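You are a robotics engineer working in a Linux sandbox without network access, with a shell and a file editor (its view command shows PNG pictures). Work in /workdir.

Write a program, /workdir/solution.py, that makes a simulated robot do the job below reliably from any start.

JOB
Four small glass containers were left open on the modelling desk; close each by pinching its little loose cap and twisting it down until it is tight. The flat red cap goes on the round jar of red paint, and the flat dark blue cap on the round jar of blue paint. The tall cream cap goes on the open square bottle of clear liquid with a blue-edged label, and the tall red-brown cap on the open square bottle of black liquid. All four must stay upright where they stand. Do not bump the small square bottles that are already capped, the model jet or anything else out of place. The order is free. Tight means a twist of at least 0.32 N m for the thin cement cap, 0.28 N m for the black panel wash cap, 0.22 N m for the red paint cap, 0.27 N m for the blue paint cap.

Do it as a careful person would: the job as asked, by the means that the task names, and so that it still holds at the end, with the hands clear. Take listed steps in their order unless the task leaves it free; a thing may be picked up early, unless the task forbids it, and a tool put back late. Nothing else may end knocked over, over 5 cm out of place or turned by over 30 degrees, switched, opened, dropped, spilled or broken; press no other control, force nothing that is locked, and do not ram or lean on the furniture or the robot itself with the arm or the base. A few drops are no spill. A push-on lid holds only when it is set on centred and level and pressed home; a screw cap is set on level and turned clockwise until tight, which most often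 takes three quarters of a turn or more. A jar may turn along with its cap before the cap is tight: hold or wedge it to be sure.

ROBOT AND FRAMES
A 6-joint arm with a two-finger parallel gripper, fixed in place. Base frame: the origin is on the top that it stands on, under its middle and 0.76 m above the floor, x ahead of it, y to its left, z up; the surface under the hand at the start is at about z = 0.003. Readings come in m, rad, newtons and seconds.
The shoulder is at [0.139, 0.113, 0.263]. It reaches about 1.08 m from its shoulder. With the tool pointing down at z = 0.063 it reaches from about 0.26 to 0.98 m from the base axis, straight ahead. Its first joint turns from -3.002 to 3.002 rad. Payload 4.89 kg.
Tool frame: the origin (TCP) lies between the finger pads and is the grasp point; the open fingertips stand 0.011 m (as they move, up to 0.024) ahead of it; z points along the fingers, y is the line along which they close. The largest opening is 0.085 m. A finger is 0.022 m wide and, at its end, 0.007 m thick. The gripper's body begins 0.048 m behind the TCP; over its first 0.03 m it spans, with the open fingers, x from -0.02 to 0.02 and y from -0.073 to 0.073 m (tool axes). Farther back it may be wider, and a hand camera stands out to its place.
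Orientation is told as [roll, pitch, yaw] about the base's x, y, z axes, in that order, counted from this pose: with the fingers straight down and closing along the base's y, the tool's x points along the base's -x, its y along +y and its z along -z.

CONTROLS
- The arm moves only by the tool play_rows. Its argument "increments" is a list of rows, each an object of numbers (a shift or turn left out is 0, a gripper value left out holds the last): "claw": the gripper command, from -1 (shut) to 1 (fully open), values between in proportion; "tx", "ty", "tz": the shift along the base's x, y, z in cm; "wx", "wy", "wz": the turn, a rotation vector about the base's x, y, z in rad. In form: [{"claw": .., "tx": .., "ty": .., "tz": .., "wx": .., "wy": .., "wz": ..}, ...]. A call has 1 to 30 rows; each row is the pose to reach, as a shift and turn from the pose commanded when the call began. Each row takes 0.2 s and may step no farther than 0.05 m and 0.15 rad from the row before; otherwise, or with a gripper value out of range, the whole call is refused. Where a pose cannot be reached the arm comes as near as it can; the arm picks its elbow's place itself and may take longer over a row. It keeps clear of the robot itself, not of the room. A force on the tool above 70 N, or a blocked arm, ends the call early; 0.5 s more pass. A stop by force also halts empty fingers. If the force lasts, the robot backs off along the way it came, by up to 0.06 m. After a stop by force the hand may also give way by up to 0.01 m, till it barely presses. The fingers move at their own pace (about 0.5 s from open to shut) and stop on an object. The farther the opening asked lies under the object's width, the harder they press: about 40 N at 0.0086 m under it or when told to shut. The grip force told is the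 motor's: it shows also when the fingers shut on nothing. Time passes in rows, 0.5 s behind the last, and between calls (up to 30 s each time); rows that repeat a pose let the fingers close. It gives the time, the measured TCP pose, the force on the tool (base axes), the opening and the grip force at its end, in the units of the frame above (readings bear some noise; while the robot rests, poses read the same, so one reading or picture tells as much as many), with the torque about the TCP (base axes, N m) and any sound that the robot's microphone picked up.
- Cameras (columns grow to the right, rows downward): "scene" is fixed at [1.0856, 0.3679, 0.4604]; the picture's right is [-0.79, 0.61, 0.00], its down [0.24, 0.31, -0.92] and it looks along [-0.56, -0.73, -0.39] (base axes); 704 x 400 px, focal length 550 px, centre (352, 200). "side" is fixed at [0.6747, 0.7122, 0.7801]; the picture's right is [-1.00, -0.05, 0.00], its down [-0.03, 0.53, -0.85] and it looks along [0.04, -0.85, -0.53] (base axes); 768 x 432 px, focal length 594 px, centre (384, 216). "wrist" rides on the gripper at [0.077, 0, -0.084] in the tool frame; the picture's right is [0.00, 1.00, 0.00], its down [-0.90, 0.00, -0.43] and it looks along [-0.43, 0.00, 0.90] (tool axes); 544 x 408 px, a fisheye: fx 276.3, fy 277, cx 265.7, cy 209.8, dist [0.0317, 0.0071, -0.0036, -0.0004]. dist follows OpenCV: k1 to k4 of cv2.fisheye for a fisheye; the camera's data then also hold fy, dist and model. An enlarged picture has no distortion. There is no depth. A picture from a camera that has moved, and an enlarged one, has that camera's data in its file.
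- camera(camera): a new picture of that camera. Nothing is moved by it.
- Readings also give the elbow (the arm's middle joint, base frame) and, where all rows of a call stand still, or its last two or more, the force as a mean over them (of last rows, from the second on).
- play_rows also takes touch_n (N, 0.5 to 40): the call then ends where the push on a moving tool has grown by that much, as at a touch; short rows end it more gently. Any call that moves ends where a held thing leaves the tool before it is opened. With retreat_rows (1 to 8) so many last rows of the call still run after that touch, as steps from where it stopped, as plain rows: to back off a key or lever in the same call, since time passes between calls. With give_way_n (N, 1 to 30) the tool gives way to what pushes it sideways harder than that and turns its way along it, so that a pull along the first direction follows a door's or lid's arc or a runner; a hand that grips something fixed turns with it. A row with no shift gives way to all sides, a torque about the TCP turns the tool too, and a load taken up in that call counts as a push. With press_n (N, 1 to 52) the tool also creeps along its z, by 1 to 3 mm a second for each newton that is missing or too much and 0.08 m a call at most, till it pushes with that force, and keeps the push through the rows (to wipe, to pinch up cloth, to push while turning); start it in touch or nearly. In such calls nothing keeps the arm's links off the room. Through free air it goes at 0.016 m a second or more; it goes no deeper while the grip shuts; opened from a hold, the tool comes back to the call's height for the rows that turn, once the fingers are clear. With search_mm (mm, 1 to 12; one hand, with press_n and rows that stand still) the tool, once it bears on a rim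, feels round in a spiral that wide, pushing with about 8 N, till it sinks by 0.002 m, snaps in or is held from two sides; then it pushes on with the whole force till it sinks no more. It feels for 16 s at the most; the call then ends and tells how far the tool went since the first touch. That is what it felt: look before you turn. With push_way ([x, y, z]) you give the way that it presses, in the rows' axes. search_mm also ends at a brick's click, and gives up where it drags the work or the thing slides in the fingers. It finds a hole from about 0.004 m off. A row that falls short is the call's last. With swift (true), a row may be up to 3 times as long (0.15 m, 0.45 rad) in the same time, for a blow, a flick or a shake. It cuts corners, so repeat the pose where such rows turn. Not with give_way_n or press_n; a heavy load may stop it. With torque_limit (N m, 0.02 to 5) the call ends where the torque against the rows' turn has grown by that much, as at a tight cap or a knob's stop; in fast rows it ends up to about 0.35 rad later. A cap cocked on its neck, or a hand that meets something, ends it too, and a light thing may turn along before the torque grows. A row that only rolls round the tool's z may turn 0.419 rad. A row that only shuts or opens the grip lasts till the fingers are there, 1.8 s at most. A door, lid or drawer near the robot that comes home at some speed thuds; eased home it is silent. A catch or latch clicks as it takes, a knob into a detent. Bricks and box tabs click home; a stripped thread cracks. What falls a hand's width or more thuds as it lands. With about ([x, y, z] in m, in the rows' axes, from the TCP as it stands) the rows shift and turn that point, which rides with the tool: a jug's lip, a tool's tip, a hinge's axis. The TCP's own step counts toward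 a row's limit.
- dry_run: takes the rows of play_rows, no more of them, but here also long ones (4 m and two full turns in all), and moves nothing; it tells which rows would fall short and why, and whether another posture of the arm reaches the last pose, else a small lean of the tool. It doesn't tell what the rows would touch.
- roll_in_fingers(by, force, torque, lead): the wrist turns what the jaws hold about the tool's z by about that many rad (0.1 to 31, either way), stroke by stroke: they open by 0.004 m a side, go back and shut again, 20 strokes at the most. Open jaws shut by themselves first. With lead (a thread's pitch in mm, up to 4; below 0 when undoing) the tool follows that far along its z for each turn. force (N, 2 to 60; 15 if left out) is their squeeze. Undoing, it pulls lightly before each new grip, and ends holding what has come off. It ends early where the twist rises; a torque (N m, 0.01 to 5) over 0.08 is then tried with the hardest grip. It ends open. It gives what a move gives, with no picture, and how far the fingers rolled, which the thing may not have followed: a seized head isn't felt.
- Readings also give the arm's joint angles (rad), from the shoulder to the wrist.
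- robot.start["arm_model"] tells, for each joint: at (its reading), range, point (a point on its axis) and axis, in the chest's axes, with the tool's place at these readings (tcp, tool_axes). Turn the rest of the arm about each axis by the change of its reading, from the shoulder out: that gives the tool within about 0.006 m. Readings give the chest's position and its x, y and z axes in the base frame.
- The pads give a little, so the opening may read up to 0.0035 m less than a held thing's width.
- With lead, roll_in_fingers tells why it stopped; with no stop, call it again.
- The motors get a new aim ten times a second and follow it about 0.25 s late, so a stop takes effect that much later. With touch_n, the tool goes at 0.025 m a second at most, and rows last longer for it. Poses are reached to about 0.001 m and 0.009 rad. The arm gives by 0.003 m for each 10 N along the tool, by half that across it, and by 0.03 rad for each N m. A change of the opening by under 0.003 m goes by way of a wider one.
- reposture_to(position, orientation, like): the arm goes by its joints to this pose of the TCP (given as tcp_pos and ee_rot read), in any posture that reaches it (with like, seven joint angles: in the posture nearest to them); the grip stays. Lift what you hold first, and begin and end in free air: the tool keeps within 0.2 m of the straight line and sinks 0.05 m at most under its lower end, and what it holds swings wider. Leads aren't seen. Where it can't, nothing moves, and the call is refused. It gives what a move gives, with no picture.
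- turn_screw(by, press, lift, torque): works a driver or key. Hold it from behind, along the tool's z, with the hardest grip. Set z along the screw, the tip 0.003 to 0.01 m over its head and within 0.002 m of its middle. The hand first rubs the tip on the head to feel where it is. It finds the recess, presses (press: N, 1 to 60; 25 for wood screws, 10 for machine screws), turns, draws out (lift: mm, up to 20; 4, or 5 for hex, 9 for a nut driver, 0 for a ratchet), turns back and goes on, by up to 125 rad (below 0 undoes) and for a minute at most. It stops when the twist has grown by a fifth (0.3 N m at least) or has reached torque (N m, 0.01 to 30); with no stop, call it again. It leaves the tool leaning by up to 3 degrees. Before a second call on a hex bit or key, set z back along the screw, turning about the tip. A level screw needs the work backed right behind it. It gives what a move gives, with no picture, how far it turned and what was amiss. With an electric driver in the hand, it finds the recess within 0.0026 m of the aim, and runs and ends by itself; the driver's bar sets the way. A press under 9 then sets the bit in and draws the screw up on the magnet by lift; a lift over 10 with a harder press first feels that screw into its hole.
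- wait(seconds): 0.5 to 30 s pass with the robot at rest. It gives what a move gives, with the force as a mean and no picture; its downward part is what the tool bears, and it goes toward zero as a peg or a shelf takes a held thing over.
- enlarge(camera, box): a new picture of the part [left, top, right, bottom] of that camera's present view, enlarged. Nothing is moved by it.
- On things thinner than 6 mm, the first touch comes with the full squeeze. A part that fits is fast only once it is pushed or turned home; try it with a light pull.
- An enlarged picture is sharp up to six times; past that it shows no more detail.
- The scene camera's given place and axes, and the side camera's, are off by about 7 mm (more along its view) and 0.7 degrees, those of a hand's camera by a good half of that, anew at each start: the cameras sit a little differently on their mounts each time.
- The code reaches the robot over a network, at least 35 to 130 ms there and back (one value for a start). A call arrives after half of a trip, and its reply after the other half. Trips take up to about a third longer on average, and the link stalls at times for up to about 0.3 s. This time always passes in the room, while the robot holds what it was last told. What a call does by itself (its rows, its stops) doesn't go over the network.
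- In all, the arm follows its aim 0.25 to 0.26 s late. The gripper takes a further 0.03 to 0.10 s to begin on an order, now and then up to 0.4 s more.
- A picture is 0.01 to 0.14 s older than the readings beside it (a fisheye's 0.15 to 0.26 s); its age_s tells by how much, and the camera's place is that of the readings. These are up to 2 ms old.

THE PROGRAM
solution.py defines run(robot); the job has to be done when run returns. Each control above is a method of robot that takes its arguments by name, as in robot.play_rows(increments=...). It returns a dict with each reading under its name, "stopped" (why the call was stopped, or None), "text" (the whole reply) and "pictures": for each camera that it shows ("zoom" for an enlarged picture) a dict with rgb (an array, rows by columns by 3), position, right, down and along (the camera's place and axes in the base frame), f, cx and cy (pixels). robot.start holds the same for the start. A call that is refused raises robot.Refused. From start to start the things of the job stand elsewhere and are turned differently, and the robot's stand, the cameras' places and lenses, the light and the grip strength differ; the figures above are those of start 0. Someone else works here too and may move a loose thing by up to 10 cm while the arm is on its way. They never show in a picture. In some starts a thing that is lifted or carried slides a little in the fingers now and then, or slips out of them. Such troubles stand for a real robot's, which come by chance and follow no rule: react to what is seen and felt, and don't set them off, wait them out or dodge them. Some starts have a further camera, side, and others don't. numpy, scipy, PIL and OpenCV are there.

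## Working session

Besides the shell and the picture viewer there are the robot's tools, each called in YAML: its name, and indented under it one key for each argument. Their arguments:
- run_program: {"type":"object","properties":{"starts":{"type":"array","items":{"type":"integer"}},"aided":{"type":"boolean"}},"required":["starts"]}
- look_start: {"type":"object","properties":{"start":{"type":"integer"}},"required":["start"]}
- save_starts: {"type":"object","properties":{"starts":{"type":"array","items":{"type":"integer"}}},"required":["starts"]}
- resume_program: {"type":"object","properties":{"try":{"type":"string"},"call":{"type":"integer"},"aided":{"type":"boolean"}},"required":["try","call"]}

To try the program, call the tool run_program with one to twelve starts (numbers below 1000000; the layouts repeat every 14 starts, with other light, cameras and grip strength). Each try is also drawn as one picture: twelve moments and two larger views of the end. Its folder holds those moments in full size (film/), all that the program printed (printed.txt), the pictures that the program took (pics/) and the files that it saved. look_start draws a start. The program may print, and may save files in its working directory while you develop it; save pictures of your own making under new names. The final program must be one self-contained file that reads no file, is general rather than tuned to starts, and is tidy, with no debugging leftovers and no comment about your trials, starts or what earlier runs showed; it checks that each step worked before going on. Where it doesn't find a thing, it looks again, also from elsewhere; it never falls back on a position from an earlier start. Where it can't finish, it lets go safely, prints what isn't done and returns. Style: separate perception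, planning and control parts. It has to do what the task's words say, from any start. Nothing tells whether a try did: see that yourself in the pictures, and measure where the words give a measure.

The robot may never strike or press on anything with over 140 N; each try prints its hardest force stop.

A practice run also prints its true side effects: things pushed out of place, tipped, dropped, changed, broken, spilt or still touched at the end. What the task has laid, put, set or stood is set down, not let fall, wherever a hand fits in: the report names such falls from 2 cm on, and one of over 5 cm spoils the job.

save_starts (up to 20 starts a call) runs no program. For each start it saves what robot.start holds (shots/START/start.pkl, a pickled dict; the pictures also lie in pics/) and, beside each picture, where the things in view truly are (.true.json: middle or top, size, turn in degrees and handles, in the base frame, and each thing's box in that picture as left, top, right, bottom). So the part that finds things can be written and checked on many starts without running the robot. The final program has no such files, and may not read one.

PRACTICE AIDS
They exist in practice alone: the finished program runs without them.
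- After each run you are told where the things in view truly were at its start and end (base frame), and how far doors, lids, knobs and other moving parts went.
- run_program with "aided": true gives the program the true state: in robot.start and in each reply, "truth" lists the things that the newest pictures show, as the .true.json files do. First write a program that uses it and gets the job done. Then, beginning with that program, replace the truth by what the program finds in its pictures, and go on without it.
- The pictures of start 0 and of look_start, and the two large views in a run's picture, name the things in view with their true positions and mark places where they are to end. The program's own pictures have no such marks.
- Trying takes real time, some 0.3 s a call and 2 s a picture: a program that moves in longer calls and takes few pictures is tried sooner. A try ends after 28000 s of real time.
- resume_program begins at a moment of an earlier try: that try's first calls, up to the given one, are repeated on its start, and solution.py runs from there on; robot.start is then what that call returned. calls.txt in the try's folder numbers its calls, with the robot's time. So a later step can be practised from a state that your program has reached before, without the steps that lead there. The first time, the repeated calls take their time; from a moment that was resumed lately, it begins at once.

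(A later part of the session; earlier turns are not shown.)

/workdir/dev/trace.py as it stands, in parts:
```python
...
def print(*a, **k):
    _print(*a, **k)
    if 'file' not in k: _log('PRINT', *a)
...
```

View /workdir/runs/048_start130/film.png

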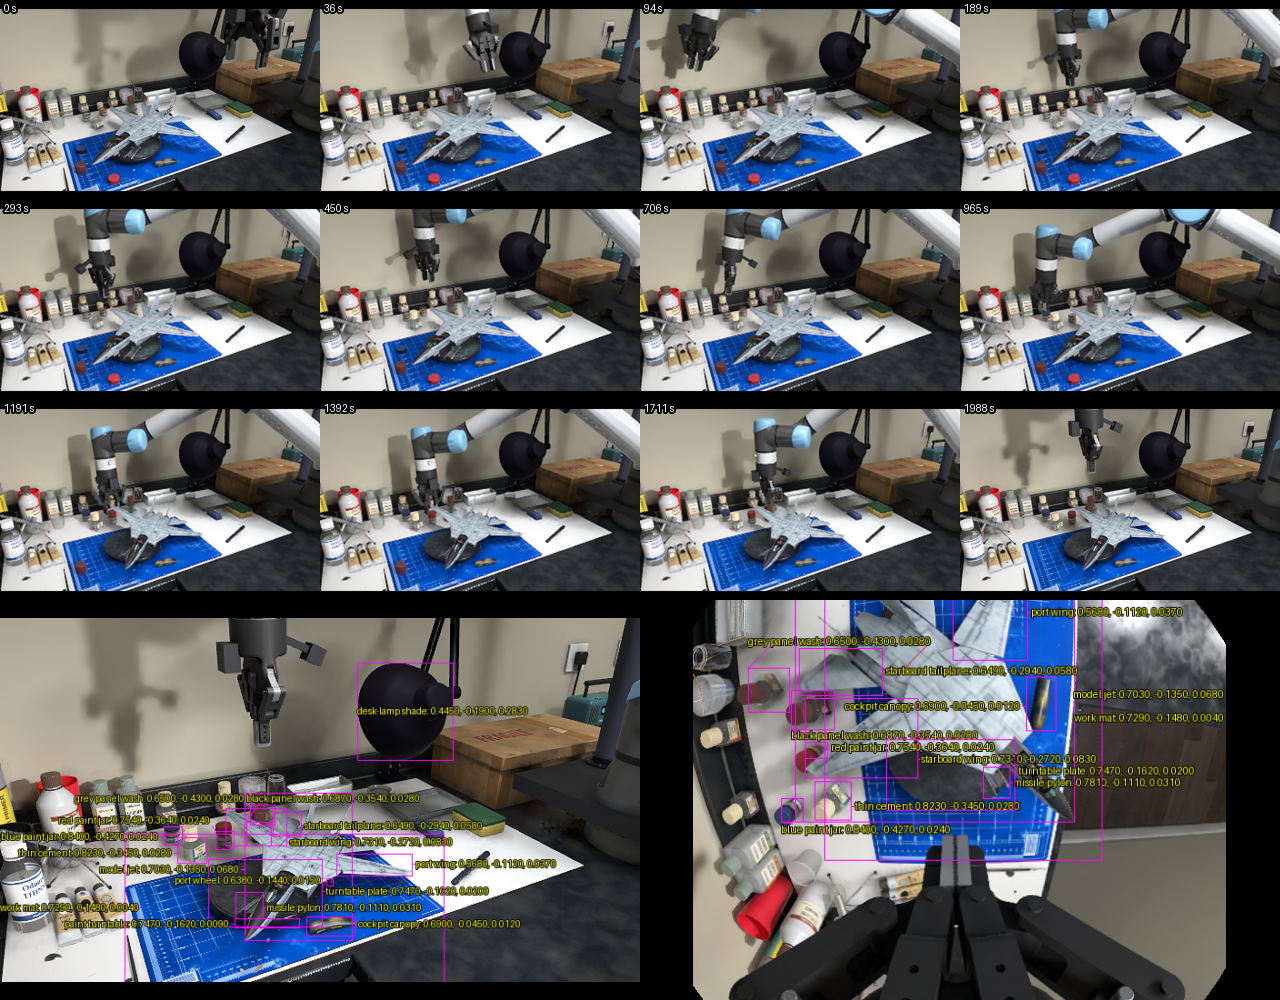

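```bash
cd /workdir; ls runs/048_start130/film; ls runs/048_start130/pics | grep png | tr '\n' ' ' | cut -c1-3000
```

```text
00_0s.png
01_36s.png
02_94s.png
03_189s.png
04_293s.png
05_450s.png
06_706s.png
07_965s.png
08_1191s.png
09_1392s.png
10_1711s.png
11_1988s.png
000_scene.png 000_side.png 000_wrist.png 005_scene.png 006_wrist.png 007_side.png 010_scene.png 011_wrist.png 012_side.png 015_wrist.png 017_wrist.png 019_wrist.png 022_wrist.png 024_wrist.png 026_wrist.png 029_wrist.png 033_wrist.png 035_wrist.png 038_wrist.png 040_wrist.png 042_wrist.png 045_wrist.png 047_wrist.png 051_wrist.png 053_wrist.png 056_wrist.png 058_wrist.png 060_wrist.png 062_wrist.png 065_wrist.png 069_wrist.png 071_wrist.png 074_wrist.png 076_wrist.png 078_wrist.png 080_wrist.png 083_wrist.png 086_zoom.png 088_zoom.png 091_zoom.png 094_zoom.png 096_zoom.png 098_zoom.png 1000_wrist.png 1002_zoom.png 1004_zoom.png 1006_zoom.png 1008_zoom.png 1010_zoom.png 1012_zoom.png 101_zoom.png 1020_zoom.png 103_zoom.png 1046_zoom.png 1048_zoom.png 1050_zoom.png 105_zoom.png 1071_zoom.png 108_zoom.png 110_zoom.png 112_zoom.png 115_zoom.png 117_zoom.png 119_zoom.png 122_zoom.png 124_zoom.png 126_zoom.png 129_zoom.png 131_zoom.png 133_zoom.png 136_zoom.png 138_zoom.png 140_zoom.png 145_zoom.png 159_zoom.png 162_zoom.png 191_zoom.png 193_zoom.png 195_zoom.png 198_zoom.png 200_zoom.png 202_zoom.png 204_zoom.png 212_zoom.png 273_zoom.png 275_zoom.png 277_zoom.png 298_zoom.png 314_zoom.png 328_zoom.png 334_zoom.png 343_zoom.png 347_zoom.png 365_zoom.png 367_zoom.png 369_zoom.png 371_zoom.png 373_zoom.png 375_zoom.png 379_zoom.png 481_zoom.png 483_zoom.png 485_zoom.png 499_zoom.png 512_zoom.png 519_zoom.png 532_zoom.png 534_zoom.png 536_zoom.png 538_zoom.png 540_wrist.png 543_wrist.png 545_wrist.png 547_zoom.png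 549_zoom.png 551_zoom.png 553_zoom.png 555_zoom.png 557_zoom.png 560_zoom.png 563_zoom.png 582_zoom.png 584_zoom.png 586_zoom.png 588_zoom.png 590_zoom.png 592_zoom.png 594_zoom.png 596_zoom.png 598_zoom.png 603_zoom.png 696_zoom.png 698_zoom.png 700_zoom.png 703_zoom.png 705_zoom.png 707_zoom.png 709_zoom.png 711_zoom.png 713_zoom.png 720_zoom.png 747_zoom.png 749_zoom.png 751_zoom.png 754_zoom.png 756_zoom.png 758_zoom.png 760_zoom.png 762_zoom.png 764_zoom.png 771_zoom.png 796_zoom.png 798_zoom.png 800_zoom.png 808_zoom.png 820_zoom.png 825_zoom.png 839_zoom.png 841_zoom.png 843_zoom.png 845_zoom.png 847_zoom.png 849_zoom.png 856_zoom.png 914_zoom.png 916_zoom.png 918_zoom.png 940_zoom.png 942_wrist.png 944_wrist.png 946_wrist.png 948_wrist.png 950_wrist.png 952_wrist.png 954_wrist.png 957_wrist.png 959_wrist.png 961_wrist.png 963_wrist.png 965_wrist.png 967_wrist.png 969_wrist.png 973_wrist.png 975_wrist.png 977_wrist.png 979_wrist.png 981_wrist.png 983_wrist.png 985_wrist.png 988_wrist.png 990_wrist.png 992_wrist.png 994_wrist.png 996_wrist.png 998_wrist.png 
```

```bash
cd /workdir && python - <<'EOF'
import cv2,numpy as np,glob,json
d='runs/048_start130/pics/'
names=['532_zoom','540_wrist','543_wrist','545_wrist','547_zoom','549_zoom','551_zoom','553_zoom','555_zoom','557_zoom','560_zoom','563_zoom','582_zoom','584_zoom','586_zoom','596_zoom','598_zoom','603_zoom','696_zoom','698_zoom']
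ims=[]
for n in names:
    im=cv2.imread(d+n+'.png'); j=json.load(open(d+n+'.json')); im=cv2.resize(im,(300,300)); cv2.putText(im,n+' '+str(round(j.get('time',0))),(4,18),0,0.55,(0,255,255),2); ims.append(im)
cv2.imwrite('tmp/b.png',np.vstack([np.hstack(ims[k:k+5]) for k in range(0,20,5)]))
print(j.keys())
EOF
awk '{print $1,$2,$4}' runs/048_start130/calls.txt | sed -n 500,600p | tr '\n' ';' | cut -c1-2500
```

```text
dict_keys(['position', 'right', 'down', 'along', 'f', 'cx', 'cy', 'age_s'])
500 1079.6 play_rows;501 1079.8 enlarge;502 1084.2 play_rows;503 1084.3 enlarge;504 1088.6 play_rows;505 1088.8 enlarge;506 1092.5 play_rows;507 1092.6 enlarge;508 1097.0 play_rows;509 1097.1 enlarge;510 1101.4 play_rows;511 1101.5 enlarge;512 1105.5 play_rows;513 1106.6 play_rows;514 1106.7 enlarge;515 1110.0 play_rows;516 1111.0 play_rows;517 1111.2 enlarge;518 1112.6 play_rows;519 1113.6 play_rows;520 1114.7 play_rows;521 1115.7 play_rows;522 1116.8 play_rows;523 1119.4 play_rows;524 1121.1 play_rows;525 1122.6 play_rows;526 1131.3 play_rows;527 1133.4 play_rows;528 1134.8 play_rows;529 1139.0 play_rows;530 1140.5 play_rows;531 1141.7 play_rows;532 1142.8 play_rows;533 1144.4 play_rows;534 1146.1 play_rows;535 1146.2 enlarge;536 1150.3 play_rows;537 1150.4 enlarge;538 1154.8 play_rows;539 1154.9 enlarge;540 1157.9 play_rows;541 1158.0 enlarge;542 1160.2 play_rows;543 1160.3 enlarge;544 1161.9 play_rows;545 1162.1 enlarge;546 1166.0 play_rows;547 1166.2 enlarge;548 1170.6 play_rows;549 1170.8 enlarge;550 1174.7 play_rows;551 1174.8 enlarge;552 1180.3 play_rows;553 1182.0 play_rows;554 1183.2 play_rows;555 1184.2 play_rows;556 1184.3 enlarge;557 1188.4 play_rows;558 1189.4 play_rows;559 1190.5 play_rows;560 1191.5 play_rows;561 1192.5 play_rows;562 1193.8 play_rows;563 1195.8 play_rows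;564 1197.2 play_rows;565 1199.5 play_rows;566 1200.9 play_rows;567 1202.2 play_rows;568 1203.5 play_rows;569 1205.6 play_rows;570 1206.7 play_rows;571 1207.7 play_rows;572 1208.7 play_rows;573 1209.8 play_rows;574 1211.0 play_rows;575 1213.1 play_rows;576 1214.5 play_rows;577 1216.0 play_rows;578 1217.4 play_rows;579 1220.0 play_rows;580 1221.7 play_rows;581 1223.0 play_rows;582 1225.0 play_rows;583 1226.3 play_rows;584 1228.3 play_rows;585 1231.8 play_rows;586 1233.2 play_rows;587 1234.6 play_rows;588 1236.4 play_rows;589 1237.5 play_rows;590 1238.7 play_rows;591 1240.7 play_rows;592 1243.0 play_rows;593 1244.5 play_rows;594 1245.5 play_rows;595 1246.8 play_rows;596 1248.8 play_rows;597 1249.9 play_rows;598 1250.9 play_rows;599 1252.0 play_rows;600 1253.0 play_rows;
```

View /workdir/tmp/b.png

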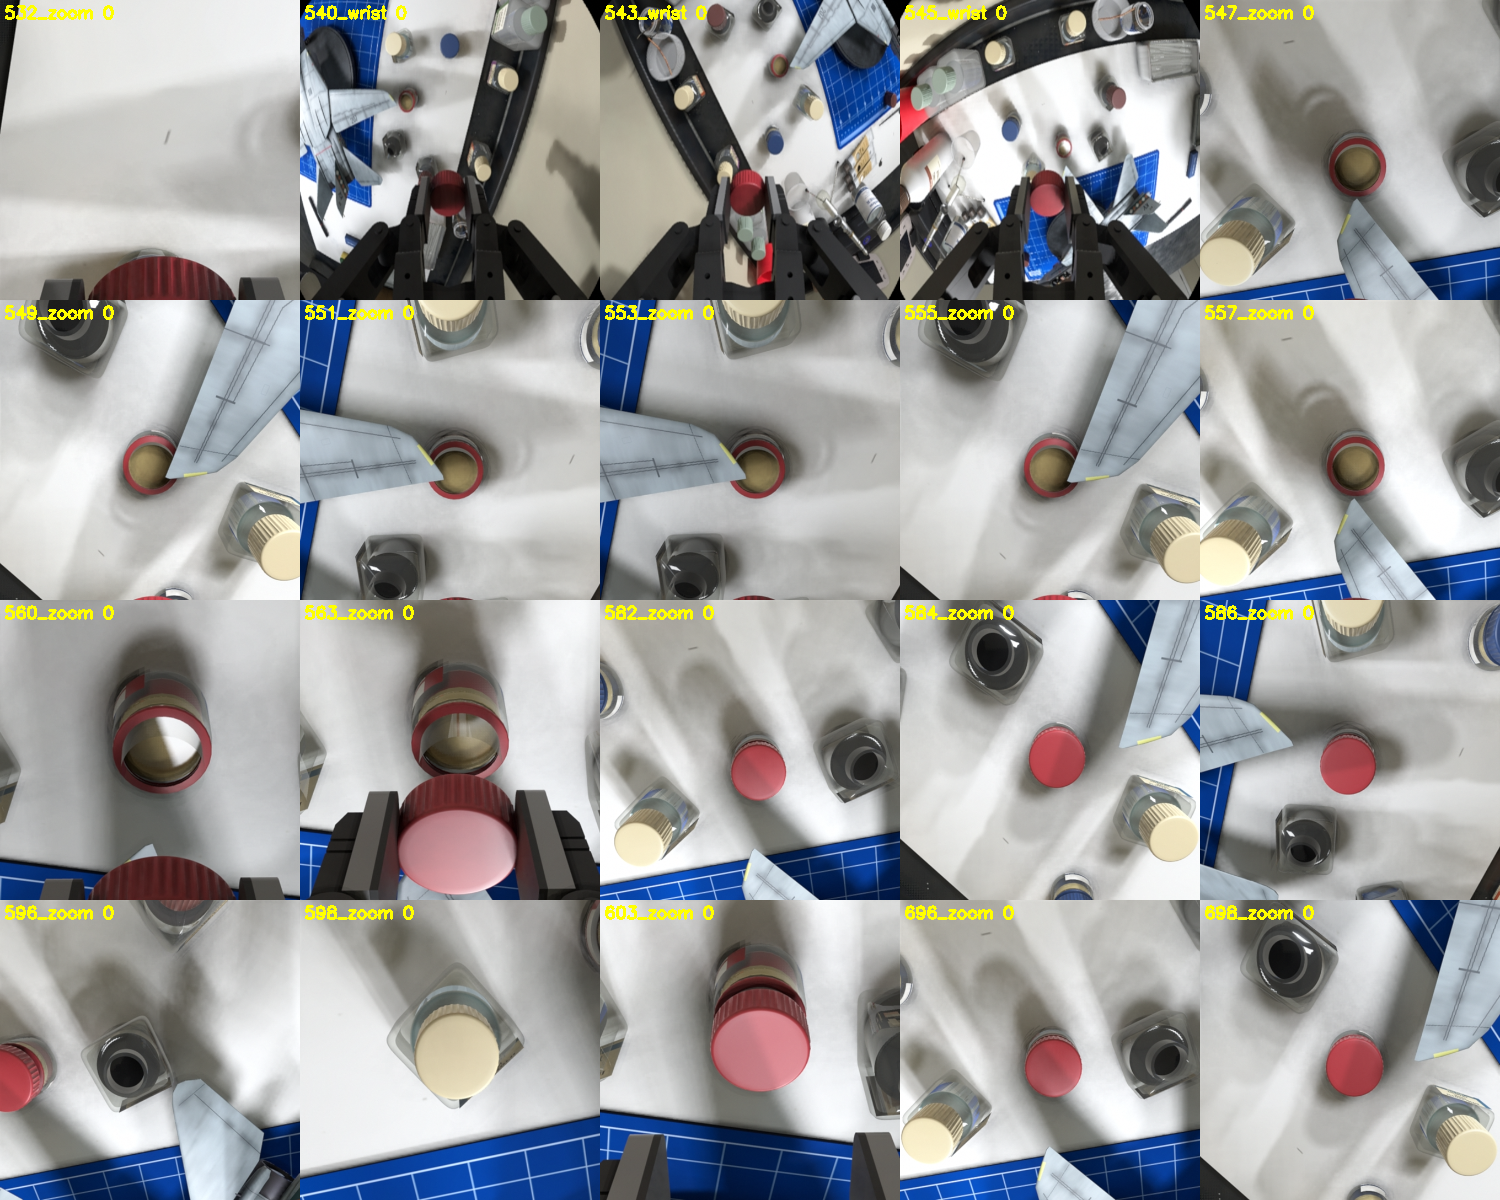

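```bash
cd /workdir; ls; wc -l parts/*
```

```text
__pycache__
build.sh
data
dev
old
parts
pics
runs
shots
solution.py
start0
tmp
   23 parts/p0_head.py
  260 parts/p1_geometry.py
  156 parts/p2_room.py
  151 parts/p3_stereo.py
  168 parts/p4_things.py
  199 parts/p6_planning.py
  196 parts/p7_arm.py
  576 parts/p8_task.py
 1729 total
```

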